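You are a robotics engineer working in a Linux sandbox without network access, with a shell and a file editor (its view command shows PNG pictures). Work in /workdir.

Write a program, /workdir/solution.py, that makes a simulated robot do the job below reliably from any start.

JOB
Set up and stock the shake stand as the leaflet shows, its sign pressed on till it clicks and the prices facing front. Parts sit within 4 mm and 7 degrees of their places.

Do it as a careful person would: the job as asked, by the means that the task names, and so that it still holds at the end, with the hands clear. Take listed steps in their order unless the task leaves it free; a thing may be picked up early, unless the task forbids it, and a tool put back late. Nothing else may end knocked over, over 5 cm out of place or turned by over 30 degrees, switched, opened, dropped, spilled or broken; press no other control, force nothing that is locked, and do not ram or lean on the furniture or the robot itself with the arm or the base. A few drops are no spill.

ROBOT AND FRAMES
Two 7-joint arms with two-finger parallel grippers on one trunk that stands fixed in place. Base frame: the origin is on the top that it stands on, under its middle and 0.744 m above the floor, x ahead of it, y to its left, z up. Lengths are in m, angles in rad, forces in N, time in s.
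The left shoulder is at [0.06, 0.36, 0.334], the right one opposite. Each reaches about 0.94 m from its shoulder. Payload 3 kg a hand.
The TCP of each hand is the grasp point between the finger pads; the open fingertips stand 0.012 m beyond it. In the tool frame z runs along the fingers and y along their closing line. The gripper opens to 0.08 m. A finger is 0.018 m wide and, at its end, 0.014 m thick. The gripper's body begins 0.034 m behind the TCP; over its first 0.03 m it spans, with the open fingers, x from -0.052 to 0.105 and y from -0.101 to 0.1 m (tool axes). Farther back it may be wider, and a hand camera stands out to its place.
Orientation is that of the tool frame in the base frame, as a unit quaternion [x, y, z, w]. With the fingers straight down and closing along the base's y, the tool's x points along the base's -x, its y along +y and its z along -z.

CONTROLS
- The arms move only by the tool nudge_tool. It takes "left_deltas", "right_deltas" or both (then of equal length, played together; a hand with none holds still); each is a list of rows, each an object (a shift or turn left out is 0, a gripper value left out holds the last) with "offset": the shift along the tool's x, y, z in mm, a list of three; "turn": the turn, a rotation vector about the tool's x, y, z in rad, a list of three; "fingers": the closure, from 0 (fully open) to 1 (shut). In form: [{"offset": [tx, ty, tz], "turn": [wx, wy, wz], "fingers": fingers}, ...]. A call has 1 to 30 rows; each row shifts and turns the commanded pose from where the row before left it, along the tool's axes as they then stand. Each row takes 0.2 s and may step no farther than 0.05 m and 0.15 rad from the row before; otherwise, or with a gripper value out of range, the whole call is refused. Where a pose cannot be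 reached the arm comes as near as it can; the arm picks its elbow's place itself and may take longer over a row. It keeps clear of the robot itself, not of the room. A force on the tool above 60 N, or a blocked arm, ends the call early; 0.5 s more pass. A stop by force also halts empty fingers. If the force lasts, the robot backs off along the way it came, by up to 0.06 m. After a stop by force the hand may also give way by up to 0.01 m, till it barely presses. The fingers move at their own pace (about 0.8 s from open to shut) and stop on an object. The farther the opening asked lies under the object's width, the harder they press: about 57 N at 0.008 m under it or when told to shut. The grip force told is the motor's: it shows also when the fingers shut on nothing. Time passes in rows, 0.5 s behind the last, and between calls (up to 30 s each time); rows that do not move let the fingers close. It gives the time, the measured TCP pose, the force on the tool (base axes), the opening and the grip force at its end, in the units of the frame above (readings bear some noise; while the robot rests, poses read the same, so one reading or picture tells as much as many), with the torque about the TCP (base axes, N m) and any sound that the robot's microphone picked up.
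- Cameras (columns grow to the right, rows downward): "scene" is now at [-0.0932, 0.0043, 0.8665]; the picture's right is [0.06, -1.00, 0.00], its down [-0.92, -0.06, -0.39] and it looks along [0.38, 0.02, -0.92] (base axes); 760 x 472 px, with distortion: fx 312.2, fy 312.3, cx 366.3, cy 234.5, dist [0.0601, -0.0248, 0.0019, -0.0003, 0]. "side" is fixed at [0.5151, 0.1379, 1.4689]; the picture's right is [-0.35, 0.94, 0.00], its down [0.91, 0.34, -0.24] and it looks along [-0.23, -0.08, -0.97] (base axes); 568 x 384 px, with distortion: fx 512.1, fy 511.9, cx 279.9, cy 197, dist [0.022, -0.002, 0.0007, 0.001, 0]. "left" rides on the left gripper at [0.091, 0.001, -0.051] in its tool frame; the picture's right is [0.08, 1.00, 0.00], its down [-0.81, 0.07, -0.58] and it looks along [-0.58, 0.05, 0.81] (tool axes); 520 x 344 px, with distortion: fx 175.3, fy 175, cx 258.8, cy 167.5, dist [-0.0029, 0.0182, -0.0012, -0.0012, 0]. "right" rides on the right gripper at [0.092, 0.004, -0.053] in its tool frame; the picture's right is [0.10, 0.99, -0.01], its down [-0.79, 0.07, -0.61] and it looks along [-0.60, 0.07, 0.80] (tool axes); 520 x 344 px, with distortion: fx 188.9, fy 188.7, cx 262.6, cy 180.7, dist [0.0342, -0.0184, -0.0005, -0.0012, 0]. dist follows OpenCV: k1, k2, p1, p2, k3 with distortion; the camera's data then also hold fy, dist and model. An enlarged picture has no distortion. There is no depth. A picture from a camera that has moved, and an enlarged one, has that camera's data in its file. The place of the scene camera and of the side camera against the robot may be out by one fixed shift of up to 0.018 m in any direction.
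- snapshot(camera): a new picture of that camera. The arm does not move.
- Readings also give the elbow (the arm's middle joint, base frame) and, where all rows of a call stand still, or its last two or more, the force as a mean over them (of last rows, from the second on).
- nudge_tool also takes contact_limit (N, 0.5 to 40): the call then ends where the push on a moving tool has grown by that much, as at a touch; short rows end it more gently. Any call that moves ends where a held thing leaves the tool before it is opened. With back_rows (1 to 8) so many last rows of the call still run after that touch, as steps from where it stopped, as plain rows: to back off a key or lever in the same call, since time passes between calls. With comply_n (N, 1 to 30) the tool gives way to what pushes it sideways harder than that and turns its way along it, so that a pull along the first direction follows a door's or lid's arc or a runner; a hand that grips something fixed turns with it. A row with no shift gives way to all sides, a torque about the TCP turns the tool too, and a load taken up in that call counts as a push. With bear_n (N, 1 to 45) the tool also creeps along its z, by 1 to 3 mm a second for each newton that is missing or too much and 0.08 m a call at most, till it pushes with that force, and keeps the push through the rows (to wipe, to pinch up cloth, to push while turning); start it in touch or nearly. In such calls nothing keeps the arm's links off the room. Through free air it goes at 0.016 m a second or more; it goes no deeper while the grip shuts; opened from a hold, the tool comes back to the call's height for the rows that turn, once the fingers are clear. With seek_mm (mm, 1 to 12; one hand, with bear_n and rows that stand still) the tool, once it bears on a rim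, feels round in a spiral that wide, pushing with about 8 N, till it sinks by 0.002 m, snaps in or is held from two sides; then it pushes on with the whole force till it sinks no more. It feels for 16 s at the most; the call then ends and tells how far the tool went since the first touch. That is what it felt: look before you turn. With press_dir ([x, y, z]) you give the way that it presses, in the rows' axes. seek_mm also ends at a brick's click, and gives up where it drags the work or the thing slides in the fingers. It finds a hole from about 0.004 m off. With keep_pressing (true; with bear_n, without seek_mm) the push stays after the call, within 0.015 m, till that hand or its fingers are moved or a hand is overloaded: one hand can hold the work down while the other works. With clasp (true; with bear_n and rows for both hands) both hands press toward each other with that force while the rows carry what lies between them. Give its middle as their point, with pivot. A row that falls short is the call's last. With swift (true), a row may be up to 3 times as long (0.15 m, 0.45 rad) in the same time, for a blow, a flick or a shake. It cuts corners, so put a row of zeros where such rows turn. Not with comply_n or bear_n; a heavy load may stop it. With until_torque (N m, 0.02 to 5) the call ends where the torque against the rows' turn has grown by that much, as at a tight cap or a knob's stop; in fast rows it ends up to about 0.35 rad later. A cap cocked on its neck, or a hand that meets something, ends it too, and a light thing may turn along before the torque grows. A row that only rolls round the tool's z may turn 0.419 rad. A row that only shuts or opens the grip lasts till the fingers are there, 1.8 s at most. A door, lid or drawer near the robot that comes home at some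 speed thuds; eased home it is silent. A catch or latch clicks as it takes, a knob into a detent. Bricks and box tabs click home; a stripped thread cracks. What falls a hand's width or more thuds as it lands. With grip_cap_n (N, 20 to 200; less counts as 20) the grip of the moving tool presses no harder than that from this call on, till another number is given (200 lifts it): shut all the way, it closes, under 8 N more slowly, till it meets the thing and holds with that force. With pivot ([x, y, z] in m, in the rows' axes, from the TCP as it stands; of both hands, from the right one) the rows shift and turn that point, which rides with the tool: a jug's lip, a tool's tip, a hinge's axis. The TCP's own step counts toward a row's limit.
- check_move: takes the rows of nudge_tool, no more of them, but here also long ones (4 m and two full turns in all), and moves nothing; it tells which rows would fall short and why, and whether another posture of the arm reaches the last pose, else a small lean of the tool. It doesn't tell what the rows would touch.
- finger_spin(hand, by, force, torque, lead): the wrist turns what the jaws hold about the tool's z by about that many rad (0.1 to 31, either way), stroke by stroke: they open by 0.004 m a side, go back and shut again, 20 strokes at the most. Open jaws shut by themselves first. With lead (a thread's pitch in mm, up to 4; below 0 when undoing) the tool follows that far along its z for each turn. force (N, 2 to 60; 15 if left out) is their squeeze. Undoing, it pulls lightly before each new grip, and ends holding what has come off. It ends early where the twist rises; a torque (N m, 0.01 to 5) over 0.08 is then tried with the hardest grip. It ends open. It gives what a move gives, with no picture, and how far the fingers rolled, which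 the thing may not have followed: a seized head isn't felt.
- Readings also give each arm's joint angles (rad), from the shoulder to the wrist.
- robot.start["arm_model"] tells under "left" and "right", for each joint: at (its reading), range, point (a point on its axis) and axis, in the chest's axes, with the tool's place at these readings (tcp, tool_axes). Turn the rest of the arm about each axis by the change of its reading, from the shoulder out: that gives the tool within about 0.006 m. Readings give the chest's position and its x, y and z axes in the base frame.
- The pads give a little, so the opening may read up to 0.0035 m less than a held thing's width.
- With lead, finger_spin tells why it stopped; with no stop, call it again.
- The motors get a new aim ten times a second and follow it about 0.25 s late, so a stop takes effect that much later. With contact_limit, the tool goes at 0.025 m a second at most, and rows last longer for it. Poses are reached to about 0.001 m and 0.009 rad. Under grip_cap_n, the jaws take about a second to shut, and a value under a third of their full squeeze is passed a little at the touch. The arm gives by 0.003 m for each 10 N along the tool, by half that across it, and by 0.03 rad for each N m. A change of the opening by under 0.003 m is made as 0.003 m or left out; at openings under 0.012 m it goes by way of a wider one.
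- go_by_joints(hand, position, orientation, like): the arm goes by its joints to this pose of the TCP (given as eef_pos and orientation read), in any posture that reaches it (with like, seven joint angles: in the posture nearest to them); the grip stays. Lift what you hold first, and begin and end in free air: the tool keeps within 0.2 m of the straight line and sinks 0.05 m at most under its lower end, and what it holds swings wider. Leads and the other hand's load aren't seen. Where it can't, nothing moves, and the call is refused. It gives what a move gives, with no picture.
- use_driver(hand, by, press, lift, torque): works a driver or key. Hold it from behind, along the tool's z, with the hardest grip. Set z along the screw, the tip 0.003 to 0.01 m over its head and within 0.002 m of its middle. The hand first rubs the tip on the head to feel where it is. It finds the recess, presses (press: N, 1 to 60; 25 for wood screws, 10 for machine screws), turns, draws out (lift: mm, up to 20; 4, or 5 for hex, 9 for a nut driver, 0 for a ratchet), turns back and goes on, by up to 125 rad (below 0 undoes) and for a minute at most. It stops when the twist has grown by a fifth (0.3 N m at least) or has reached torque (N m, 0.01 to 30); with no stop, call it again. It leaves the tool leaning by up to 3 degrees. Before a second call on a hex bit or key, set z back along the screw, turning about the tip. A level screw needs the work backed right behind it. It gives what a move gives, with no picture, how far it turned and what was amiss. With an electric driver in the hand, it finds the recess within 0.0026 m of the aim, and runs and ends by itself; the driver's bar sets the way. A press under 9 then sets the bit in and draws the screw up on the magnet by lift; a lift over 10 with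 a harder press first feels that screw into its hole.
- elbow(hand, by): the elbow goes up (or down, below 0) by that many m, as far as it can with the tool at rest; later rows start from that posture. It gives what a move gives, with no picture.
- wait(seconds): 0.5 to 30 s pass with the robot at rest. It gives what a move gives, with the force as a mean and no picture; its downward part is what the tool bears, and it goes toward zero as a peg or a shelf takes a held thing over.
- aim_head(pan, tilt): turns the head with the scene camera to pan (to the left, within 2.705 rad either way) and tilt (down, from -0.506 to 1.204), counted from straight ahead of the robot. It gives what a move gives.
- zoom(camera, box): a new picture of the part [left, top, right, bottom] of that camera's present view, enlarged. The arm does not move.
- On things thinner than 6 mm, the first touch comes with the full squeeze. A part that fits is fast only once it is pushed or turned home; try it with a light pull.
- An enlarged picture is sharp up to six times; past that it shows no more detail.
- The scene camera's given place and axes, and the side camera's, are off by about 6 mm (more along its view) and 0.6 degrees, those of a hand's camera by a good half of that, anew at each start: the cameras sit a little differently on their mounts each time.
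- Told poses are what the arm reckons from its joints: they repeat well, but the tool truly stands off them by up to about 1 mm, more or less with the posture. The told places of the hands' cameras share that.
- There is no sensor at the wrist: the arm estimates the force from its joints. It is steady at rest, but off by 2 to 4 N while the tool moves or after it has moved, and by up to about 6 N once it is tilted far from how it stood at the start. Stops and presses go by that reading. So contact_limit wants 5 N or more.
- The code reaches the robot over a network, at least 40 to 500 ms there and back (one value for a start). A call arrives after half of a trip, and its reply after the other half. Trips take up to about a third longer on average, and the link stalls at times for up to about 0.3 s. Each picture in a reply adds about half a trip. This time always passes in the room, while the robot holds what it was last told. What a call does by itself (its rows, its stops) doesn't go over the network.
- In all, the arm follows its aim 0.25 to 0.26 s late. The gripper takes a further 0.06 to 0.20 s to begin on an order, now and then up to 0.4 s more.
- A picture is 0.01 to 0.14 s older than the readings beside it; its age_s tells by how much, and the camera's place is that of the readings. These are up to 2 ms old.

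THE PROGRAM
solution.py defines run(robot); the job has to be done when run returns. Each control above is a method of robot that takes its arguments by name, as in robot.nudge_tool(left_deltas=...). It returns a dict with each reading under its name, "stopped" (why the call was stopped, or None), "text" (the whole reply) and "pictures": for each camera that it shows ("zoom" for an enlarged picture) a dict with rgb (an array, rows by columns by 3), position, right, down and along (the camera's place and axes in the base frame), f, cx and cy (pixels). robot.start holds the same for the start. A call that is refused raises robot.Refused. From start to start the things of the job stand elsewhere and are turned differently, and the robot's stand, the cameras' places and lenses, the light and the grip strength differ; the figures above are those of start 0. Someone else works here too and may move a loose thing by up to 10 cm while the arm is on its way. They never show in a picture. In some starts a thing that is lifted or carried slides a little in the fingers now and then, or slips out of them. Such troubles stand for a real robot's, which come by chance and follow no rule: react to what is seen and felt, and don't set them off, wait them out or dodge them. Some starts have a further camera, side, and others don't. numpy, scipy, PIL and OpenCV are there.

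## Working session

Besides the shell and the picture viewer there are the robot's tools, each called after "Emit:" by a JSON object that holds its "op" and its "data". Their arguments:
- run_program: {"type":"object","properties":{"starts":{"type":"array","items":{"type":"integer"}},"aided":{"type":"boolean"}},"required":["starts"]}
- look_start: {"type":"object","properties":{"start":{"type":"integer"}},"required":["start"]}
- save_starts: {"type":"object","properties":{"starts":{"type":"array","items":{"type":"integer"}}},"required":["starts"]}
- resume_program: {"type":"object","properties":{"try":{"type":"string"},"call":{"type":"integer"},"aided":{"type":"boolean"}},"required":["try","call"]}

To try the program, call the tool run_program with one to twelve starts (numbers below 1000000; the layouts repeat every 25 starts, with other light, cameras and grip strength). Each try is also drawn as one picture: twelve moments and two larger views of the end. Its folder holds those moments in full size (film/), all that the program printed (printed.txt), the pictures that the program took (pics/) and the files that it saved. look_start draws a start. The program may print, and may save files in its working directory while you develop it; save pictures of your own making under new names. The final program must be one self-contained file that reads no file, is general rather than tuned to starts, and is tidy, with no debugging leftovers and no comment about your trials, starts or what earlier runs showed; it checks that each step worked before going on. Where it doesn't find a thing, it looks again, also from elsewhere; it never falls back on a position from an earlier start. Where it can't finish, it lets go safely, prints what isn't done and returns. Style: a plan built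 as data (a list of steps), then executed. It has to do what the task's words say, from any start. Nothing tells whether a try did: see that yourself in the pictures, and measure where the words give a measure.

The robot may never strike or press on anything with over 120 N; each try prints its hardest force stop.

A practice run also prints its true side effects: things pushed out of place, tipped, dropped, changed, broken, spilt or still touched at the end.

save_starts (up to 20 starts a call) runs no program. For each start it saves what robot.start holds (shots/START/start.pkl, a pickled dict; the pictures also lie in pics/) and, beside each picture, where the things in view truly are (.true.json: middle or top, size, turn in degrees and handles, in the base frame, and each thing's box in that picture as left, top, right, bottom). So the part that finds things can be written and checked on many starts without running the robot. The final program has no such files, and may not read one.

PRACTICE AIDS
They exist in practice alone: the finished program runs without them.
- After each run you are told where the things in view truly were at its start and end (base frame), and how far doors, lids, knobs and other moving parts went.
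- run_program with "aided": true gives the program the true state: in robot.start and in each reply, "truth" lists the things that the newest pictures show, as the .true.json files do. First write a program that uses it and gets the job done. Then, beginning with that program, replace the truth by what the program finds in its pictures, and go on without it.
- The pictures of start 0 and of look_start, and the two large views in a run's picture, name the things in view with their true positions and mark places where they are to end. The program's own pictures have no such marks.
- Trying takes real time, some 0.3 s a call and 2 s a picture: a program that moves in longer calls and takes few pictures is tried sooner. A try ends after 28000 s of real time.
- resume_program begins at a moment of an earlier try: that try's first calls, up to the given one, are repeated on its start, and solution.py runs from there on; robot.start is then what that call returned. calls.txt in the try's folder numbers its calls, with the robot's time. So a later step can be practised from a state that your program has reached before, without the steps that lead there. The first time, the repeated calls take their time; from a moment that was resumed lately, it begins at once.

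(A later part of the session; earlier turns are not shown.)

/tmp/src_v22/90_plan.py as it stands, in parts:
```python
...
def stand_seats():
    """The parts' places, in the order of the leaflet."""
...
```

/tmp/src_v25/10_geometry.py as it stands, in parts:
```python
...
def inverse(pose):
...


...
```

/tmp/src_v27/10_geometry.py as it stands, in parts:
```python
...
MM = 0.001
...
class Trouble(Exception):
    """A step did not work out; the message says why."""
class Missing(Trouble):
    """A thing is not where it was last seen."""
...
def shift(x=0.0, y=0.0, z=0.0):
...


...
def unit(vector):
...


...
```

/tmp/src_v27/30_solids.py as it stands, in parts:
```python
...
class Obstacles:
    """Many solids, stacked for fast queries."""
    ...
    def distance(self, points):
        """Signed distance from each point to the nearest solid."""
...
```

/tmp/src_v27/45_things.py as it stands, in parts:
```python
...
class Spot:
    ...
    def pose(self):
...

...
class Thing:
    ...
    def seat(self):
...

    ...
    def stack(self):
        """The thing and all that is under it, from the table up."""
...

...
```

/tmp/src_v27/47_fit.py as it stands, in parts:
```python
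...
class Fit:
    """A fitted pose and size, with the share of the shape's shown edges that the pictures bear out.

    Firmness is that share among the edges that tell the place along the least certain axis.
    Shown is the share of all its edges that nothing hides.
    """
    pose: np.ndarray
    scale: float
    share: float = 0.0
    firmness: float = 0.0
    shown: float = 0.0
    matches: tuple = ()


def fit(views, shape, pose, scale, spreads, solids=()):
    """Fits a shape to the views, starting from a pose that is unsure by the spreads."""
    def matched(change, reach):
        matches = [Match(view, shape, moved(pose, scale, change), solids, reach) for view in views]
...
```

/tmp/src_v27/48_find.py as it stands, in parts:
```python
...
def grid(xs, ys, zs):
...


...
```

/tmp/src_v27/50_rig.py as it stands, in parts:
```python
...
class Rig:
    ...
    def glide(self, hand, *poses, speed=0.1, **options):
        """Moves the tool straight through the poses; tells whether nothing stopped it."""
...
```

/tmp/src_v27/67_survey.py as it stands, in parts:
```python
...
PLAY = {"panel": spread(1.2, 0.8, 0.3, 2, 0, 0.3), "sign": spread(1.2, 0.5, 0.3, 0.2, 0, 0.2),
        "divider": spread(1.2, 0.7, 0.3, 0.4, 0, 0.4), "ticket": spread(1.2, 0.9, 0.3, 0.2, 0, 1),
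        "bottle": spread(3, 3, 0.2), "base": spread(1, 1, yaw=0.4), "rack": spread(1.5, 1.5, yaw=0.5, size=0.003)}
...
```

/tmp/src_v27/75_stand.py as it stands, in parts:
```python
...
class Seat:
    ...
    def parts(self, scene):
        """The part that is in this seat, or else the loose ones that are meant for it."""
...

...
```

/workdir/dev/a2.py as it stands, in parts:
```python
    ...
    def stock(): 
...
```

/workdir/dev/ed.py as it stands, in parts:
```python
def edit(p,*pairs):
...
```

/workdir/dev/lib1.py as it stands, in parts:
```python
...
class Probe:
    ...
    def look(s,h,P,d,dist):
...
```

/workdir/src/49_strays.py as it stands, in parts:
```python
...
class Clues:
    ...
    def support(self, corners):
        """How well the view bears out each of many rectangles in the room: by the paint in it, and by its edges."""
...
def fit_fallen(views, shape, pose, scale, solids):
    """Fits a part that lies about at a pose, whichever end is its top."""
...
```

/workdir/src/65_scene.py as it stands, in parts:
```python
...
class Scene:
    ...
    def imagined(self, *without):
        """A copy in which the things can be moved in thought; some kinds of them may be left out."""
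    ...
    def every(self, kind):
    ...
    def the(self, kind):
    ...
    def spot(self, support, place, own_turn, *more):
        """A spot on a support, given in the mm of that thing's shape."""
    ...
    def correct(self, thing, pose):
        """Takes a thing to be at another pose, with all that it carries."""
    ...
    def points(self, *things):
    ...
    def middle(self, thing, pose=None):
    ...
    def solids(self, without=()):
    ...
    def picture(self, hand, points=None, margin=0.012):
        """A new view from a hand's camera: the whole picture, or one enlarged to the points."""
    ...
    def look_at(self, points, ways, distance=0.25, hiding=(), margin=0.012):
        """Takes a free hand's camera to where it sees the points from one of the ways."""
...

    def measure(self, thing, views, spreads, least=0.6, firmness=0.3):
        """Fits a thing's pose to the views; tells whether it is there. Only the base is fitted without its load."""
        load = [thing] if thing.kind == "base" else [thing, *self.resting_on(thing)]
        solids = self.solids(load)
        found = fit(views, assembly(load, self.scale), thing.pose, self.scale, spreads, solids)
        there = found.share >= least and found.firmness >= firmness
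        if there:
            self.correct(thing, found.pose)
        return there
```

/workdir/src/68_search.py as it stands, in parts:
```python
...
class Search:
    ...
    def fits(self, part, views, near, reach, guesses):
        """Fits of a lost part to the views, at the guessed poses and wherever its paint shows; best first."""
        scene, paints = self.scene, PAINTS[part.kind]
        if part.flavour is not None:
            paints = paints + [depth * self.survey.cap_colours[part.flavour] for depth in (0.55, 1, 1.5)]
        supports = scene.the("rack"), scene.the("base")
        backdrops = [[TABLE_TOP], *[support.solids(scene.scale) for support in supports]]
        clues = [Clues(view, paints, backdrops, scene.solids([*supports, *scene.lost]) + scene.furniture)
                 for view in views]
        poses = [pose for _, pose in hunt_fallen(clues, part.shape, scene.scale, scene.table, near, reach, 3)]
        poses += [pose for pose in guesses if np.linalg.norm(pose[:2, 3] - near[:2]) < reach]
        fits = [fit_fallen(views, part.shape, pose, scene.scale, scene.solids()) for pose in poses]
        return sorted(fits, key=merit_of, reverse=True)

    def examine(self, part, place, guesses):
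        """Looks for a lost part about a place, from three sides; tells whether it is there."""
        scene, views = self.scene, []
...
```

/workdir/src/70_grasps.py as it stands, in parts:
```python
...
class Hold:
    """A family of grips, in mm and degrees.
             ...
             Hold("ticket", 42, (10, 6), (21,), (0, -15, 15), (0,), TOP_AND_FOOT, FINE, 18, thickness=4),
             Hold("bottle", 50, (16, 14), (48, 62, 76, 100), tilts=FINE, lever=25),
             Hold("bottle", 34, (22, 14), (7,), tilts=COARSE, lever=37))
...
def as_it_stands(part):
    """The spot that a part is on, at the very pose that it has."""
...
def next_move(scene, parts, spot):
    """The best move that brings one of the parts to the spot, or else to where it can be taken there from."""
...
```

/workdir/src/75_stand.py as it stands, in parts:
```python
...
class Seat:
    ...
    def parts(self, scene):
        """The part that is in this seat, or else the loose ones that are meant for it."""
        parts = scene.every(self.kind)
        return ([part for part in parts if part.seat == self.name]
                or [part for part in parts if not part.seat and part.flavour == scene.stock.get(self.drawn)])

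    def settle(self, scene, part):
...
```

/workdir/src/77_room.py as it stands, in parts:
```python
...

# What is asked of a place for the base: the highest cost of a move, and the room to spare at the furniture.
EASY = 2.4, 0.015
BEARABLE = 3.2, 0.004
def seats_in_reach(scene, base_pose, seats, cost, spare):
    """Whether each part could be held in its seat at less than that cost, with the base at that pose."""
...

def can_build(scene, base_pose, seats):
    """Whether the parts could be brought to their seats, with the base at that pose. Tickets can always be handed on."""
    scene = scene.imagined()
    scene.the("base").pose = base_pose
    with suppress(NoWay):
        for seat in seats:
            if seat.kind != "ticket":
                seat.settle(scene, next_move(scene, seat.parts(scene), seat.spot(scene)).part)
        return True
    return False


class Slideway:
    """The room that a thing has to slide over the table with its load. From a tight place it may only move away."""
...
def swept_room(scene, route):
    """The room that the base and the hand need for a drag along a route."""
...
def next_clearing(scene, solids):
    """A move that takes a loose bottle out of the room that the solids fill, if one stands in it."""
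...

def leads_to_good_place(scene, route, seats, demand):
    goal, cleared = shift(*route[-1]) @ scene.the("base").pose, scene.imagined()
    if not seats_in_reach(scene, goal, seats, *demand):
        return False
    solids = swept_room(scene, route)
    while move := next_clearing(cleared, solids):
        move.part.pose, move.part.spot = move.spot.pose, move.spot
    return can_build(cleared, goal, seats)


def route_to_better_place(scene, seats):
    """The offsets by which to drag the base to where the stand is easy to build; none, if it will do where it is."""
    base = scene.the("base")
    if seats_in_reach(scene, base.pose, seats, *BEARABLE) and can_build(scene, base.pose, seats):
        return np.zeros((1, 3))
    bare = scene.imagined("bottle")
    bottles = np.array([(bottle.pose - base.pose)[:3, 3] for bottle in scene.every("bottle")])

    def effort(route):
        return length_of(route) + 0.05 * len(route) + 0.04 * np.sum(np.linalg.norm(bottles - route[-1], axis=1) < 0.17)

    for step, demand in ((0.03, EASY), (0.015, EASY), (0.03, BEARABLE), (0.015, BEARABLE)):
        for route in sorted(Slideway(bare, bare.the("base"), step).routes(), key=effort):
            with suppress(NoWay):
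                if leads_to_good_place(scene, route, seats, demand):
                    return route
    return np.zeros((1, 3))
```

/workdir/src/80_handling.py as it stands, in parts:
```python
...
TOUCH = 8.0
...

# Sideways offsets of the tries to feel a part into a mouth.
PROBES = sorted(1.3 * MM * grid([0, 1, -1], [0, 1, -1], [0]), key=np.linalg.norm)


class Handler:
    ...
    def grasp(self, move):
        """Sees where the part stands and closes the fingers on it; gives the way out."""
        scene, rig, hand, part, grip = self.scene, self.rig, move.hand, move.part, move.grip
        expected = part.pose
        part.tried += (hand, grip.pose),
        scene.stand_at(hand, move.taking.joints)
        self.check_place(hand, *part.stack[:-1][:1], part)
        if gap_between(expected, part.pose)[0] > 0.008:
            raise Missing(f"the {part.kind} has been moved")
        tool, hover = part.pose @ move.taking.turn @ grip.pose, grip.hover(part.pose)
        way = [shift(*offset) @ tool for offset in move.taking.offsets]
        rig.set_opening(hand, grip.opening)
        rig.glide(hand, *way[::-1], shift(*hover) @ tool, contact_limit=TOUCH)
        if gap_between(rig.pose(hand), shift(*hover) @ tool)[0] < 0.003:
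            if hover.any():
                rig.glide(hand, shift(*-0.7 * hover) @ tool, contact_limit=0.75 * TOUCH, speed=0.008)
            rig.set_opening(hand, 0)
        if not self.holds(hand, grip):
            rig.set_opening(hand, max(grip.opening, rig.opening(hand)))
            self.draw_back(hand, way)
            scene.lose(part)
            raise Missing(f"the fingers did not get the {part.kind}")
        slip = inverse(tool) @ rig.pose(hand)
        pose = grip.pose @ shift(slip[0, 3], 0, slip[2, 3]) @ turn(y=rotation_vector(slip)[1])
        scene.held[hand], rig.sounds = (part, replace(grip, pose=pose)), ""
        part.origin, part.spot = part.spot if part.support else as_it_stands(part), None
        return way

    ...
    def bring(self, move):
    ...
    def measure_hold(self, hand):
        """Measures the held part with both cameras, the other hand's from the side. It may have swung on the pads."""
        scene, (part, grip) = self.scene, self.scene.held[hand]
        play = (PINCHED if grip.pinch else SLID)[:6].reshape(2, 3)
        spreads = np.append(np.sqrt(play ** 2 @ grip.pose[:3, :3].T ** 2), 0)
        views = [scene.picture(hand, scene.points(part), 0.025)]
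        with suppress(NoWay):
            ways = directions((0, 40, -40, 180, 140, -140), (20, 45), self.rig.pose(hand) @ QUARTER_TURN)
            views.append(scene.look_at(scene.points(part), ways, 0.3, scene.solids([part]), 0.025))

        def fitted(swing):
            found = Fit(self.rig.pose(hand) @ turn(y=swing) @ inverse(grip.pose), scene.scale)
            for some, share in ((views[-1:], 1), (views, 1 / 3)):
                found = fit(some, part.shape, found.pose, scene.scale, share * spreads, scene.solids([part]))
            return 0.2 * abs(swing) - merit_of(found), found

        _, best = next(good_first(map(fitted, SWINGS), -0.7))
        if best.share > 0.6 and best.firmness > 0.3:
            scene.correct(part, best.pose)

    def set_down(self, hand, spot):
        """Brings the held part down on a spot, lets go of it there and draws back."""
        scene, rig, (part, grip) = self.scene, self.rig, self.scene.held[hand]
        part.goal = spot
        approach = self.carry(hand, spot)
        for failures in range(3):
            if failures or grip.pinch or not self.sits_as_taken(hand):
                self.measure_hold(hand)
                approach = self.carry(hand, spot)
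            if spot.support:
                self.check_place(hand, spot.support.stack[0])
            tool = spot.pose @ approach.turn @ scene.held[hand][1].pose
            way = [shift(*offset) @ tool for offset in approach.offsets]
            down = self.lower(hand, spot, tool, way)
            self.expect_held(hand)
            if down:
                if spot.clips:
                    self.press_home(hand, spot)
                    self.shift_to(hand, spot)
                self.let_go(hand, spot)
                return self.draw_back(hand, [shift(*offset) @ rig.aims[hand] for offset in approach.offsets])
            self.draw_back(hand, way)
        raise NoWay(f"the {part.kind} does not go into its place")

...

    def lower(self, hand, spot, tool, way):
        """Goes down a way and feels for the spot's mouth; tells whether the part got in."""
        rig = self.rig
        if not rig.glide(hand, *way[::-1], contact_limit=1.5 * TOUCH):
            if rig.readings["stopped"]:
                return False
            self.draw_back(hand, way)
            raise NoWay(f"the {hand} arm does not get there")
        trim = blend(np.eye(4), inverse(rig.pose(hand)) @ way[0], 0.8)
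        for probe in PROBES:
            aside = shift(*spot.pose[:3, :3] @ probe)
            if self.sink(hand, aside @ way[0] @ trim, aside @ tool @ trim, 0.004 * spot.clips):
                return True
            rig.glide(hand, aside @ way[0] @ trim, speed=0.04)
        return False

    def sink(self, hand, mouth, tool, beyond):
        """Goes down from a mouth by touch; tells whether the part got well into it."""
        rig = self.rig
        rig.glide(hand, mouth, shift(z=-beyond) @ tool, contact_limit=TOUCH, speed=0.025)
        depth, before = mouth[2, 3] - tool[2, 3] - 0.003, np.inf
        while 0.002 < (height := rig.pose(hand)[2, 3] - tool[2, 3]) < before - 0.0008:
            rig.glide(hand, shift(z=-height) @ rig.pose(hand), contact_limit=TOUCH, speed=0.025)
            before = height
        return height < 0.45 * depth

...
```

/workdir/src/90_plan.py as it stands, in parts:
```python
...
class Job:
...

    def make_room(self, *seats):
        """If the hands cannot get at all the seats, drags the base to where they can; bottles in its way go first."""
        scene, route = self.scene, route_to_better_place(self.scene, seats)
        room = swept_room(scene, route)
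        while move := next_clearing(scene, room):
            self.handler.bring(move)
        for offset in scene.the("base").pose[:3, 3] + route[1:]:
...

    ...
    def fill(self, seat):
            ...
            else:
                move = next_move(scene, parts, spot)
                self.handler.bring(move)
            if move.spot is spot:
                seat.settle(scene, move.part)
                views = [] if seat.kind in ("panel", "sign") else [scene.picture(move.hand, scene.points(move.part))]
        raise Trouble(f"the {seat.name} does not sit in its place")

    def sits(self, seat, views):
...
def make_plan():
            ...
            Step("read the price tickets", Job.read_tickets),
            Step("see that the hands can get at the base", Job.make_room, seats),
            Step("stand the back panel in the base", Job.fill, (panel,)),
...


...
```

View /tmp/m.png

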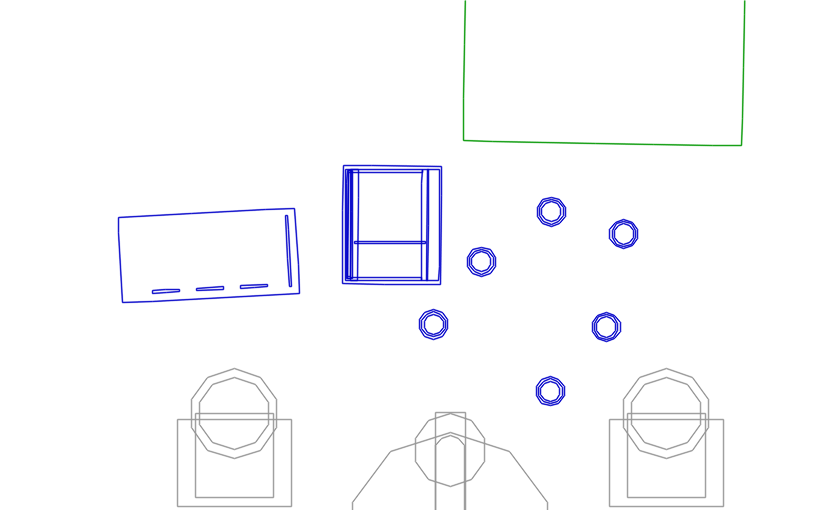

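```bash
cd /workdir; grep -n "RIGHTING\|PRINT\|grasp\|EXAMINE\|nudge_tool stop" runs/037_start311/log.txt | tail -32 | cut -c1-200; cat src/50_rig.py src/78_righting.py; sed -n 1,30p src/67_survey.py
```

```text
66:[88|180|369] grasp -> 0.0031 0.0031 60.0
81:[116|238|444] grasp -> 0.0035 0.0042 60.1
94:[150|288|491] grasp -> 0.0042 0.0042 60.0
96:[154|294|498]    ! nudge_tool stopped in row 2 (left hand): touch None
109:[176|334|530] grasp -> 0.0031 0.0031 60.7
122:[200|380|582] grasp -> 0.0031 0.0031 60.0
133:[223|418|625] grasp -> 0.0357 0.0355 60.1
144:[244|458|669] grasp -> 0.0357 0.0355 59.8
155:[264|498|714] grasp -> 0.0342 0.0355 58.6
158:[269|505|721] PRINT put in the back right bottle: dropped bottle 269
176:[306|565|784] examine -> EXAMINE True bottle [297.0, -318.0, 24.0] [1.0, -0.0, -0.01] askew  TRUE [0.2, 0.5, 0.4] yaw 0.3 tilt 90
177:[306|565|807] bring RIGHTING bottle left w52 at[7.0, 0.0, 28.0] tilt10->flat(T) [520.0, 165.0, 26.0] c3.5
179:[318|606|828] PRINT put in the back right bottle: the fingers did not get the bottle
195:[356|659|875] examine -> EXAMINE True bottle [298.0, -316.0, 24.0] [1.0, -0.0, -0.01] askew  TRUE [-0.3, 0.2, 0.6] yaw 0.5 tilt 90
196:[356|659|894] bring RIGHTING bottle left w52 at[7.0, 0.0, 28.0] tilt10->flat(T) [520.0, 165.0, 26.0] c4.2
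198:[367|700|914] PRINT put in the back right bottle: the fingers did not get the bottle
199:[371|708|919] PRINT Not done: put in the back right bottle; put in the front left bottle; put in the front middle bottle; put in the front right bottle; put in the middle ticket; put in the left t
200:[371|708|919] PRINT VERDICT worst 348.2 back right bottle [-63.5, 1.6, -0.4] 0 0 front left bottle [-1.2, 57.2, -0.4] 0 0 front middle bottle [-0.8, 58.0, -0.4] 0 0


# ---------------------------------------------------------------------------
# The robot's controls
# ---------------------------------------------------------------------------

FULL_OPENING = 0.08


class Rig:
    """Calls the robot and keeps its latest readings."""

    def __init__(self, robot):
        self.robot = robot
        self.readings = robot.start
        self.arms = {hand: Arm(hand, robot.start) for hand in HANDS}
        self.trunk = Obstacles(trunk_solids(self.arms.values()))
        self.feet = Obstacles(feet_solids(self.arms.values()))
        self.aims = {hand: self.pose(hand) for hand in HANDS}
        self.sounds = ""

    def call(self, control, **arguments):
        try:
            reply = getattr(self.robot, control)(**arguments)
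        except self.robot.Refused as refusal:
            raise NoWay(f"{control} was refused: {refusal}") from refusal
        if "left_eef_pos" in reply:
            self.readings = reply
        self.sounds += str(reply.get("heard") or "")
        return reply

    def pose(self, hand):
        pose = shift(*self.readings[f"{hand}_eef_pos"])
        pose[:3, :3] = Rotation.from_quat(self.readings[f"{hand}_orientation"]).as_matrix()
        return pose

    def joints(self, hand):
        return np.array(self.readings[f"{hand}_joint angles"])

    def opening(self, hand):
        return self.readings[f"{hand}_opening"]

    def force(self, hand):
        return np.array(self.readings[f"{hand}_contact_force"])

    @staticmethod
    def rows(start, poses, speed):
        """Rows that lead through the poses at about that speed."""
        rows = []
        for pose in poses:
            distance, angle = gap_between(start, pose)
            count = int(max(distance / (0.2 * speed), angle / 0.12)) + 1
            stages = [blend(start, pose, k / count) for k in range(count + 1)]
            for a, b in zip(stages, stages[1:]):
                step = inverse(a) @ b
                rows.append({"offset": (step[:3, 3] / MM).tolist(), "turn": rotation_vector(step).tolist()})
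            start = pose
        return rows

    def nudge(self, hand, rows, **options):
        return self.call("nudge_tool", **{f"{hand}_deltas": rows}, **options)

    def glide(self, hand, *poses, speed=0.1, **options):
        """Moves the tool straight through the poses; tells whether nothing stopped it."""
        rows = self.rows(self.aims[hand], poses, speed) + [{}]
        for first in range(0, len(rows), 30):
            if self.nudge(hand, rows[first:first + 30], **options)["stopped"]:
                self.aims[hand] = self.pose(hand)
                return False
        return self.arrived(hand, poses[-1])

    def arrived(self, hand, aim):
        distance, angle = gap_between(self.pose(hand), aim)
        there = distance < 0.004 and angle < 0.03
        self.aims[hand] = aim if there else self.pose(hand)
        return there

    def swing(self, hand, goal, halvings=3):
        """Moves straight by the joints, in legs that keep the tool near a line; tells whether it kept to them."""
        arm, start = self.arms[hand], self.joints(hand)
        poses = arm.frames(np.linspace(start, goal, 13))[:, 7]
        track, end = poses[:, :3, 3], poses[-1]
        bulge = np.linalg.norm(track - np.linspace(track[0], track[-1], 13), axis=1).max()
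        if not halvings or (bulge < 0.15 and track[:, 2].min() > track[[0, -1], 2].min() - 0.035):
            with suppress(NoWay):
                reply = self.call("go_by_joints", hand=hand, position=end[:3, 3].tolist(), like=goal.tolist(),
                                  orientation=Rotation.from_matrix(end[:3, :3]).as_quat().tolist())
                if not self.arrived(hand, end) and reply["stopped"]:
                    raise Trouble(f"the {hand} arm was stopped: {reply['stopped']}")
                return self.stands_like(hand, goal)
        if halvings:
            return self.swing(hand, (start + goal) / 2, halvings - 1) and self.swing(hand, goal, halvings - 1)
        return self.glide(hand, *poses[4::4]) and self.stands_like(hand, goal)

    def stands_like(self, hand, joints):
        """Whether all the arm's links are close to where that posture has them."""
        here, there = Arm.balls(self.arms[hand].frames([self.joints(hand), joints]))
        return np.linalg.norm(here - there, axis=1).max() < 0.06

    def set_opening(self, hand, opening, **options):
        closure = float(np.clip(1 - opening / FULL_OPENING, 0, 1))
        self.nudge(hand, [{"fingers": closure}, {}], **options)


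# ---------------------------------------------------------------------------
# Choosing how to stand a fallen part up again
# ---------------------------------------------------------------------------

def righting_spots(scene, part):
    """Free spots for a fallen part, by stages: upright, on end, and flat just over the table."""
    shape, scale = part.shape, scene.scale
    length, thickness = scale * shape.solids[0].half[:2]
    flat = shift(z=thickness + 0.002) @ turn(x=np.pi / 2) @ shift(z=-scale * shape.height * MM / 2)
    return [resting_spots(scene, part), rack_spots(scene, part, 1) + rack_spots(scene, part, -1),
            [Spot(shift(*place) @ turn(z=quarters * np.pi / 2) @ flat @ face)
             for place in itertools.islice(free_places(scene, part, max(length + 0.01, 0.07)), 3)
             for quarters in range(4) for face in (np.eye(4), HALF_TURN)[:2 // min(shape.turns, 2)]]]


def righting_move(scene, part, source, stages, most):
    """The first of the fewest moves, each of less than that cost, that stand a fallen part up by way of the stages."""
    turns = part.shape.symmetries()
    ways = [(grip, hand) for grip, hand in itertools.product(grips_of(part.kind, scene.scale, ODD_HOLDS), HANDS)
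            if best_approach(working_space(scene, hand, part, grip), source, turns, grip, grip.opening).cost < most]
    for stage, spots in enumerate(stages):
        moves = (best_move(scene, part, source, spot, most, ways) for spot in spots)
        for _, move in good_first(((move.cost, move) for move in moves if move), 0.6 * most):
            if not stage or righting_move(scene, part, move.spot, stages[:stage], most):
                return move
    return Move()


def sliding_move(scene, part):
    """The best move that slides a lying plate toward open table under the fingertips."""
    top, grips = scene.middle(part) + (scene.scale * part.shape.solids[-1].half[1] + HOVER) * UP, []
    for about, tilt in itertools.product(np.radians(range(0, 360, 45)), np.radians([0, 25, -25, 45, -45])):
        tool = shift(*top) @ turn(z=about) @ FINGERS_DOWN @ turn(y=tilt) @ shift(0.009 * np.sign(tilt), 0, -0.012)
        grips.append(Grip(inverse(part.pose) @ tool, 0, 0.012, 0.012, tilt ** 2))
    points = np.concatenate([solid.points(0.015) for solid in part.solids(scene.scale)])
    things = Obstacles(scene.solids([part]))
    walls = Obstacles([*scene.furniture, *trunk_solids(scene.rig.arms.values())])

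    def room(step):
        return np.minimum([things.distance(points + step).min(), walls.distance(points + step).min()], (0.04, 0.12))

    steps = [length * way for length in (0.04, 0.07, 0.1, 0.14) for way in directions(range(0, 360, 15), [0])]
    least = np.minimum(room(np.zeros(3)), 0) - 0.002
    steps = [step for step in steps if all(all(room(stage) > least) for stage in np.linspace(0, step, 12))]
    for step in sorted(steps, key=lambda step: 0.1 * np.linalg.norm(step) - room(step) @ (1, 0.4))[:8]:
        with suppress(NoWay):
            return best_drag(scene, part, step, grips)
    return Move()


# ---------------------------------------------------------------------------
# Finding the things of the job, and reading the leaflet
# ---------------------------------------------------------------------------

POSTS = (("right", 0.28, -0.45), ("right", 0.32, -0.12), ("left", 0.28, 0.4), ("left", 0.32, 0.08))
POST_SHIFTS = ((0.0, 0.0), (0.07, -0.09), (-0.06, 0.09))

# The slots of the rack: what stands in each, where, and how it is turned.
SIGN_SLOT = 5
RACK_SLOTS = (("panel", 0, 55, 0), ("sign", 0, SIGN_SLOT, 0), ("divider", -135, 0, 90), ("divider", 135, 0, 90),
              ("ticket", -75, -55, 0), ("ticket", 0, -55, 0), ("ticket", 75, -55, 0))

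# How loosely each kind of part stands where it was last seen or put.
PLAY = {"panel": spread(1.2, 0.8, 0.3, 2, 0, 0.3), "sign": spread(1.2, 0.5, 0.3, 0.2, 0, 0.2),
        "divider": spread(1.2, 0.7, 0.3, 0.4, 0, 0.4), "ticket": spread(1.2, 0.9, 0.3, 0.2, 0, 1),
        "bottle": spread(3, 3, 0.2), "base": spread(1, 1, yaw=0.4), "rack": spread(1.5, 1.5, yaw=0.5, size=0.003)}
ASKEW = spread(4, 4, 5, 5, 5, 4)
UNSEEN = shift(0.3, 0, -1)
CAP_TOP, CAP_FLANK = ring(9, 124)[:, 0], ring(17, 116)[:, 0]
PRICE_FIELD = MM * grid(np.linspace(-18, 18, 37), [0], np.linspace(15, 37, 12)).reshape(37, 12, 3)


def likest(colours, wanted):
    """Pairs each colour with one of the wanted ones, so that they agree best in all; gives the indices."""
    differences = (np.array(colours)[:, None] - np.array(wanted)) @ (np.eye(3) - 0.2)
    return linear_sum_assignment((differences ** 2).sum(axis=2))[1]
```

```bash
cd /workdir; sed -n 176,181p runs/037_start311/log.txt | cut -c1-200; sed -n 310,320p runs/037_start311/calls.txt | cut -c1-400; grep -h "grasp ->" runs/03[5-7]*/log.txt | awk '$5>0.044 && $5<0.056 {d=($4-$5)*1000; printf "%.1f(%.1f) ", d, $5*1000}' | fold -w 200 | head; ls runs/037_start311 | head -30 | tr '\n' ' '
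```

```text
[306|565|784] examine -> EXAMINE True bottle [297.0, -318.0, 24.0] [1.0, -0.0, -0.01] askew  TRUE [0.2, 0.5, 0.4] yaw 0.3 tilt 90
[306|565|807] bring RIGHTING bottle left w52 at[7.0, 0.0, 28.0] tilt10->flat(T) [520.0, 165.0, 26.0] c3.5
[313|594|821]   measure bottle [75] True 1.00/1.00 moved [0.6, 0.4, 0.8] [0.0, 0.6, -0.0] TRUE [-1.1, 0.2, -0.4] yaw 0.9 tilt 90
[318|606|828] PRINT put in the back right bottle: the fingers did not get the bottle
[340|638|849] fit_support -> 80 0.87 ([321.0, 9.0, -2.0], -76) 1.045
[340|638|849] fit_support -> 80 0.47 ([328.0, 11.0, -2.0], 104) 1.047
310 590.3 s go_by_joints
311 593.4 s go_by_joints
312 594.5 s wait
313 594.6 s zoom
314 595.9 s nudge_tool
315 600.4 s nudge_tool
316 602.1 s nudge_tool
317 603.6 s nudge_tool
318 606.2 s nudge_tool
319 607.5 s go_by_joints
320 609.1 s go_by_joints
-1.6(53.6) -1.2(54.9) -1.2(54.9) -0.6(54.9) -1.0(54.2) 0.2(45.7) 0.2(45.7) -1.3(45.7) -1.3(45.7) -0.9(45.7) -2.6(51.3) 0.2(47.2) -1.0(47.2) -1.0(47.2) -0.1(47.2) -0.1(47.2) -1.0(47.2) -0.1(47.2) -0.1(
47.2) -2.7(51.3) -3.2(51.3) -3.2(51.3) -0.9(47.2) -0.9(47.1) -2.9(47.4) -2.3(49.4) -2.2(50.0) -2.4(50.0) -0.9(46.0) -0.8(46.0) 0.1(46.0) -0.8(46.0) -0.8(46.0) -1.3(46.0) 0.1(46.0) 0.3(45.6) 0.3(45.6) 
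-1.6(45.6) -0.8(45.6) 0.3(45.6) -1.2(45.6) -0.8(45.6) -3.0(50.9) -0.8(46.9) -0.2(46.9) -1.2(46.9) -1.5(46.9) -0.8(46.9) 0.0(46.9) -0.7(45.5) 0.1(45.5) calls.txt film film.png log.txt p001.pkl p002.pkl p003.pkl p004.pkl p005.pkl p006.pkl p007.pkl p008.pkl p009.pkl p010.pkl p011.pkl p012.pkl p013.pkl p014.pkl p015.pkl p016.pkl p017.pkl p018.pkl p019.pkl p020.pkl p021.pkl p022.pkl p023.pkl p024.pkl p025.pkl p026.pkl 
```

```bash
cd /workdir; cp -r src /tmp/src_v28; cat > /tmp/e.py <<'E'
exec(open('/workdir/dev/ed.py').read())
edit('70_grasps.py',('Hold("bottle", 50, (16, 14),','Hold("bottle", 47.5, (18, 16),'))
edit('68_search.py',('''        fits = [fit_fallen(views, part.shape, pose, scene.scale, scene.solids()) for pose in poses]
        return sorted(fits, key=merit_of, reverse=True)
''','''        fits = [fit_fallen(views, part.shape, pose, scene.scale, scene.solids()) for pose in poses]
        fellows = Obstacles([solid for fellow in scene.every(part.kind) for solid in fellow.solids(scene.scale)])
        return sorted((found for found in fits if fellows.distance(scene.middle(part, found.pose)) > 1.5 * MM),
                      key=merit_of, reverse=True)
'''))
edit('75_stand.py',('''        parts = scene.every(self.kind)
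        return ([part for part in parts if part.seat == self.name]
                or [part for part in parts if not part.seat and part.flavour == scene.stock.get(self.drawn)])
''','''        seated = [part for part in scene.every(self.kind) if part.seat == self.name]
        loose = [part for part in scene.every(self.kind) if not part.seat]
        if parts := seated or [part for part in loose if part.flavour == scene.stock.get(self.drawn)]:
            return parts
        raise Missing(f"no {self.kind} is left to be the {self.name}")
'''))
edit('77_room.py',('''def can_build(scene, base_pose, seats):
    """Whether the parts could be brought to their seats, with the base at that pose. Tickets can always be handed on."""
    scene = scene.imagined()
    scene.the("base").pose = base_pose
''','''def can_build(scene, base_pose, seats, spare):
    """Whether the parts could be brought to their seats, were the base that much nearer to the rack than that pose.

    Tickets can always be handed on.
    """
    scene = scene.imagined()
    scene.the("base").pose = shift(*spare * unit((scene.the("rack").pose - base_pose)[:3, 3])) @ base_pose
'''),
('''    return can_build(cleared, goal, seats)''','''    return can_build(cleared, goal, seats, demand[1])'''),
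('''and can_build(scene, base.pose, seats):''','''and can_build(scene, base.pose, seats, BEARABLE[1]):'''),
('''room to spare at the furniture.''','''room to spare about it.'''))
E
python /tmp/e.py; cat src/30_solids.py | sed -n 1,75p; cat src/40_views.py | sed -n 1,60p
```

```text
# ---------------------------------------------------------------------------
# Solids, and the shapes of the robot's body and hands
# ---------------------------------------------------------------------------

@dataclass
class Solid:
    """A box, or a cylinder about its z axis, given by its middle and half sizes."""
    pose: np.ndarray
    half: np.ndarray
    round: bool = False

    def placed(self, pose, scale=1.0):
        own = self.pose.copy()
        own[:3, 3] *= scale
        return Solid(pose @ own, self.half * scale, self.round)

    def grown(self, margin):
        return Solid(self.pose, self.half + margin, self.round)

    def points(self, spacing=0.025):
        """Points spread over the solid."""
        xs, ys, zs = (np.linspace(-h, h, int(2 * h / spacing) + 2) for h in self.half)
        if self.round:
            ring = np.linspace(0, 2 * np.pi, 10, endpoint=False)
            grid = [(self.half[0] * np.cos(a), self.half[0] * np.sin(a), z) for a in ring for z in zs]
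        else:
            grid = list(itertools.product(xs, ys, zs))
        return apply(self.pose, grid)


def box(xs, ys, zs):
    """A box from its spans in mm."""
    spans = np.array([xs, ys, zs], float) * MM
    return Solid(shift(*spans.mean(axis=1)), np.ptp(spans, axis=1) / 2)


def drum(radius, zs, x=0, y=0):
    """An upright cylinder from its measures in mm."""
    solid = box((x - radius, x + radius), (y - radius, y + radius), zs)
    solid.round = True
    return solid


class Obstacles:
    """Many solids, stacked for fast queries."""

    def __init__(self, solids):
        self.axes = np.array([s.pose[:3, :3] for s in solids], np.float32).reshape(-1, 3, 3)
        self.offsets = np.array([s.pose[:3, 3] @ s.pose[:3, :3] for s in solids], np.float32).reshape(-1, 3)
        self.half = np.array([s.half for s in solids], np.float32).reshape(-1, 3)
        self.round = np.array([s.round for s in solids], bool)

    def local(self, points):
        flat = np.asarray(points, np.float32).reshape(-1, 3)
        return [flat @ self.axes[:, :, k].T - self.offsets[:, k] for k in range(3)]

    def distance(self, points):
        """Signed distance from each point to the nearest solid."""
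        x, y, z = self.local(points)
        x[:, self.round] = np.hypot(x[:, self.round], y[:, self.round])
        y[:, self.round] = 0
        x, y, z = (np.abs(v) - self.half[:, k] for k, v in enumerate((x, y, z)))
        outside = np.sqrt(sum(np.maximum(v, 0) ** 2 for v in (x, y, z)))
        inside = np.minimum(np.maximum(np.maximum(x, y), z), 0)
        return (outside + inside).min(axis=1, initial=9.0).reshape(np.shape(points)[:-1])

    def hide(self, eye, points, depth=0.0):
        """Which points the solids, taken smaller by depth all round, hide from the eye."""
        ends, origin = self.local(points), self.local(eye)
        ways = [end - o for end, o in zip(ends, origin)]
        half = self.half - depth
        enter, leave = np.zeros_like(ways[0]), np.ones_like(ways[0])
        for k in range(3):


# ---------------------------------------------------------------------------
# Pictures, and edges in them
# ---------------------------------------------------------------------------

class View:
    """A picture with its camera. The mount is the camera's true pose against the told one."""

    def __init__(self, camera, picture, mount, covers=()):
        self.camera, self.rgb, self.covers = camera, picture["rgb"], list(covers)
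        self.told = shift(*picture["position"])
        axes = np.array([picture["right"], picture["down"], picture["along"]]).T
        self.told[:3, :3] = Rotation.from_matrix(axes).as_matrix()
        self.pose = self.told @ mount
        self.focal = np.array([picture["f"], picture.get("fy", picture["f"])])
        self.centre = np.array([picture["cx"], picture["cy"]])
        self.lens = np.array(picture.get("dist", np.zeros(5)), float)
        self.size = np.array(self.rgb.shape[1::-1])
        self.image = self.rgb.astype(np.float32)

    @cached_property
    def grain(self):
        """The contrast that the picture shows where there is no edge."""
        slopes = ndimage.gaussian_filter(self.image, (2.5, 0.8, 0), order=(0, 1, 0))
        return 0.1 + np.percentile(np.sqrt((slopes ** 2).mean(axis=2)), 40)

    @property
    def eye(self):
        return self.pose[:3, 3]

    def pixels(self, local):
        """Pixels of points given in the camera's frame."""
        x, y = (local[..., k] / np.maximum(local[..., 2], 1e-3) for k in (0, 1))
        k1, k2, p1, p2, _ = self.lens
        square = np.minimum(x * x + y * y, ((self.size / 1.8 / self.focal) ** 2).sum())
        radial = 1 + k1 * square + k2 * square ** 2
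        bent = (x * radial + 2 * p1 * x * y + p2 * (square + 2 * x * x),
                y * radial + 2 * p2 * x * y + p1 * (square + 2 * y * y))
        return np.stack(bent, axis=-1) * self.focal + self.centre

    def project(self, points):
        return self.pixels(apply(inverse(self.pose), points))

    def rays(self, pixels):
        matrix = np.array([[self.focal[0], 0, self.centre[0]], [0, self.focal[1], self.centre[1]], [0, 0, 1]])
        flat = cv2.undistortPoints(np.array(pixels, float).reshape(-1, 1, 2), matrix, self.lens)[:, 0]
        return np.c_[flat, np.ones(len(flat))] @ self.pose[:3, :3].T

    def frames(self, points, border=2):
        """Which points fall within the picture."""
        local = apply(inverse(self.pose), points)
        pixels = self.pixels(local)
        return (local[..., 2] > 0.01) & ((pixels >= border) & (pixels <= self.size - 1 - border)).all(axis=-1)

    def shows(self, points, solids=(), depth=0.0):
        """Which points are within the picture and hidden neither by the robot nor by the solids."""
        return self.frames(points) & ~Obstacles([*self.covers, *solids]).hide(self.eye, points, depth)

    def sample(self, pixels, image=None):
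```

```bash
cd /workdir; cat > /tmp/e.py <<'E'
exec(open('/workdir/dev/ed.py').read())
edit('80_handling.py',('''# Sideways offsets of the tries to feel a part into a mouth.
PROBES = sorted(1.3 * MM * grid([0, 1, -1], [0, 1, -1], [0]), key=np.linalg.norm)
''','''# Rounds of tries to feel a part into a mouth, in steps along it and across it. Each round begins with a new look.
PROBES = ([(0, 0)], [(0, 0), (0, 1), (0, -1)], [(1, 0), (-1, 0)], [(1, 1), (-1, -1)], [(-1, 1), (1, -1)])
PROBE_STEP = 1.3 * MM
'''),
('''        part.origin, part.spot = part.spot if part.support else as_it_stands(part), None
''','''        part.origin, part.goal, part.spot = part.spot if part.support else as_it_stands(part), move.spot, None
'''),
('''            views.append(scene.look_at(scene.points(part), ways, 0.3, scene.solids([part]), 0.025))
''','''            views.append(scene.look_at(scene.points(part), ways, 0.3, scene.solids([part]), 0.025))
            if part.goal.support:
                self.line_up(views[-1], part.goal.support.stack[0])
'''),
('''    def set_down(self, hand, spot):
''','''    def line_up(self, view, thing):
        """Moves the newest view so that it has a thing just where that was last measured."""
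        scene = self.scene
        found = fit([scene.picture(view.camera, scene.points(thing))], thing.shape, thing.pose, scene.scale,
                    PLAY[thing.kind], scene.solids([thing]))
        if found.is_sound():
            view.pose = thing.pose @ inverse(found.pose) @ view.pose

    def set_down(self, hand, spot):
'''),
('''        if best.share > 0.6 and best.firmness > 0.3:
''','''        if best.is_sound():
'''),
('''        for failures in range(3):
''','''        for failures, probes in enumerate(PROBES):
'''),
('''self.lower(hand, spot, tool, way)''','''self.lower(hand, spot, tool, way, probes)'''),
('''    def lower(self, hand, spot, tool, way):''','''    def lower(self, hand, spot, tool, way, probes):'''),
('''        for probe in PROBES:
            aside = shift(*spot.pose[:3, :3] @ probe)''','''        for probe in probes:
            aside = shift(*PROBE_STEP * spot.pose[:3, :2] @ probe)'''),
('''        rig.glide(hand, mouth, shift(z=-beyond) @ tool, contact_limit=TOUCH, speed=0.025)''',
 '''        rig.glide(hand, mouth, shift(z=-beyond) @ tool, contact_limit=TOUCH, speed=0.015)'''),
('''shift(z=-height) @ rig.pose(hand), contact_limit=TOUCH, speed=0.025)''','''shift(z=-height) @ rig.pose(hand), contact_limit=TOUCH, speed=0.015)'''))
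edit('47_fit.py',('''    matches: tuple = ()

''','''    matches: tuple = ()

    def is_sound(self, share=0.6, firmness=0.3):
        return self.share >= share and self.firmness >= firmness

'''))
edit('65_scene.py',('''    def measure(self, thing, views, spreads, least=0.6, firmness=0.3):''','''    def measure(self, thing, views, spreads, *least):'''),
('''        there = found.share >= least and found.firmness >= firmness
        if there:
            self.correct(thing, found.pose)
        return there''','''        if found.is_sound(*least):
            self.correct(thing, found.pose)
        return found.is_sound(*least)'''))
edit('77_room.py',('''def leads_to_good_place(scene, route, seats, demand):
    goal, cleared = shift(*route[-1]) @ scene.the("base").pose, scene.imagined()
    if not seats_in_reach(scene, goal, seats, *demand):
        return False
    solids = swept_room(scene, route)
    while move := next_clearing(cleared, solids):
        move.part.pose, move.part.spot = move.spot.pose, move.spot
    return can_build(cleared, goal, seats, demand[1])
''','''def cleared_for(scene, route):
    """The scene as it would be with the bottles taken out of a route's way."""
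    scene, solids = scene.imagined(), swept_room(scene, route)
    while move := next_clearing(scene, solids):
        move.part.pose, move.part.spot = move.spot.pose, move.spot
    return scene
'''),
('''    for step, demand in ((0.03, EASY), (0.015, EASY), (0.03, BEARABLE), (0.015, BEARABLE)):
        for route in sorted(Slideway(bare, bare.the("base"), step).routes(), key=effort):
            with suppress(NoWay):
                if leads_to_good_place(scene, route, seats, demand):
                    return route
''','''    for (cost, spare), step in itertools.product((EASY, BEARABLE), (0.03, 0.015)):
        routes = (route for route in sorted(Slideway(bare, bare.the("base"), step).routes(), key=effort)
                  if seats_in_reach(scene, shift(*route[-1]) @ base.pose, seats, cost, spare))
        for route in itertools.islice(routes, 20):
            with suppress(NoWay):
                if can_build(cleared_for(scene, route), shift(*route[-1]) @ base.pose, seats, spare):
                    return route
'''))
edit('90_plan.py',('''    def make_room(self, *seats):
        """If the hands cannot get at all the seats, drags the base to where they can; bottles in its way go first."""
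        scene, route = self.scene, route_to_better_place(self.scene, seats)
        room = swept_room(scene, route)
''','''    def make_room(self):
        """If the hands cannot get at the empty seats, drags the base to where they can; bottles in its way go first."""
        scene = self.scene
        route = route_to_better_place(scene, [seat for seat in stand_seats() if not seat.parts(scene)[0].seat])
        room = swept_room(scene, route)
'''),
('''                move = next_move(scene, parts, spot)
                self.handler.bring(move)
''','''                move = self.move_toward(parts, spot)
                self.handler.bring(move)
'''),
('''                views = [] if seat.kind in ("panel", "sign") else [scene.picture(move.hand, scene.points(move.part))]
        raise Trouble(f"the {seat.name} does not sit in its place")
''','''                views = [scene.picture(move.hand, scene.points(move.part))] if seat.kind in ("bottle", "ticket") else []
        raise Trouble(f"the {seat.name} does not sit in its place")

    def move_toward(self, parts, spot):
        """The next move of one of the parts toward a spot. If there is none, room is made for it."""
        with suppress(NoWay):
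            return next_move(self.scene, parts, spot)
        self.make_room()
        return next_move(self.scene, parts, spot)
'''),
('''Job.make_room, seats),''','''Job.make_room),'''))
E
python /tmp/e.py; grep -n "least=\|firmness=" src/*.py; ./mk; (OMP_NUM_THREADS=1 python dev/t23.py 3 1 5 6 8 10 11 0 2 4 7 9 > /tmp/d1.txt 2>&1 &); (OMP_NUM_THREADS=1 python dev/t23.py 12 13 14 15 16 17 18 19 20 21 22 23 24 > /tmp/d2.txt 2>&1 &) ; sleep 240; cat /tmp/d1.txt /tmp/d2.txt | cut -c1-200
```

```text
src/47_fit.py:99:    def is_sound(self, share=0.6, firmness=0.3):
12 ([160.0, 120.0], -95) -> [[30.0, -120.0], [150.0, -120.0]] [([444.0, -17.0], [400.0, -320.0]), ([351.0, 33.0], [540.0, 60.0]), ([197.0, -186.0], [320.0, -380.0]), ('left', [97.0, 32.0], np.float64(
    p:L0.2 s:L0.4 d:L0.9 d:L1.2 b:L0.6 b:L0.9 b:L0.8 b:R1.1 b:L0.9 b:L1.4 t:L2.5 t:R2.1 t:L2.2
13 ([246.0, 145.0], -61) -> [[30.0, 0.0]] [([429.0, 86.0], [500.0, 280.0]), ('left', [37.0, 73.0], np.float64(0.5))] 55s
    p:L0.7 s:L1.1 d:R2.9 d:L1.1 b:L2.6 b:R0.6 b:L0.8 b:R1.4 b:R0.4 b:L0.5 t:L3.4 t:L5.5 t:L1.9
```

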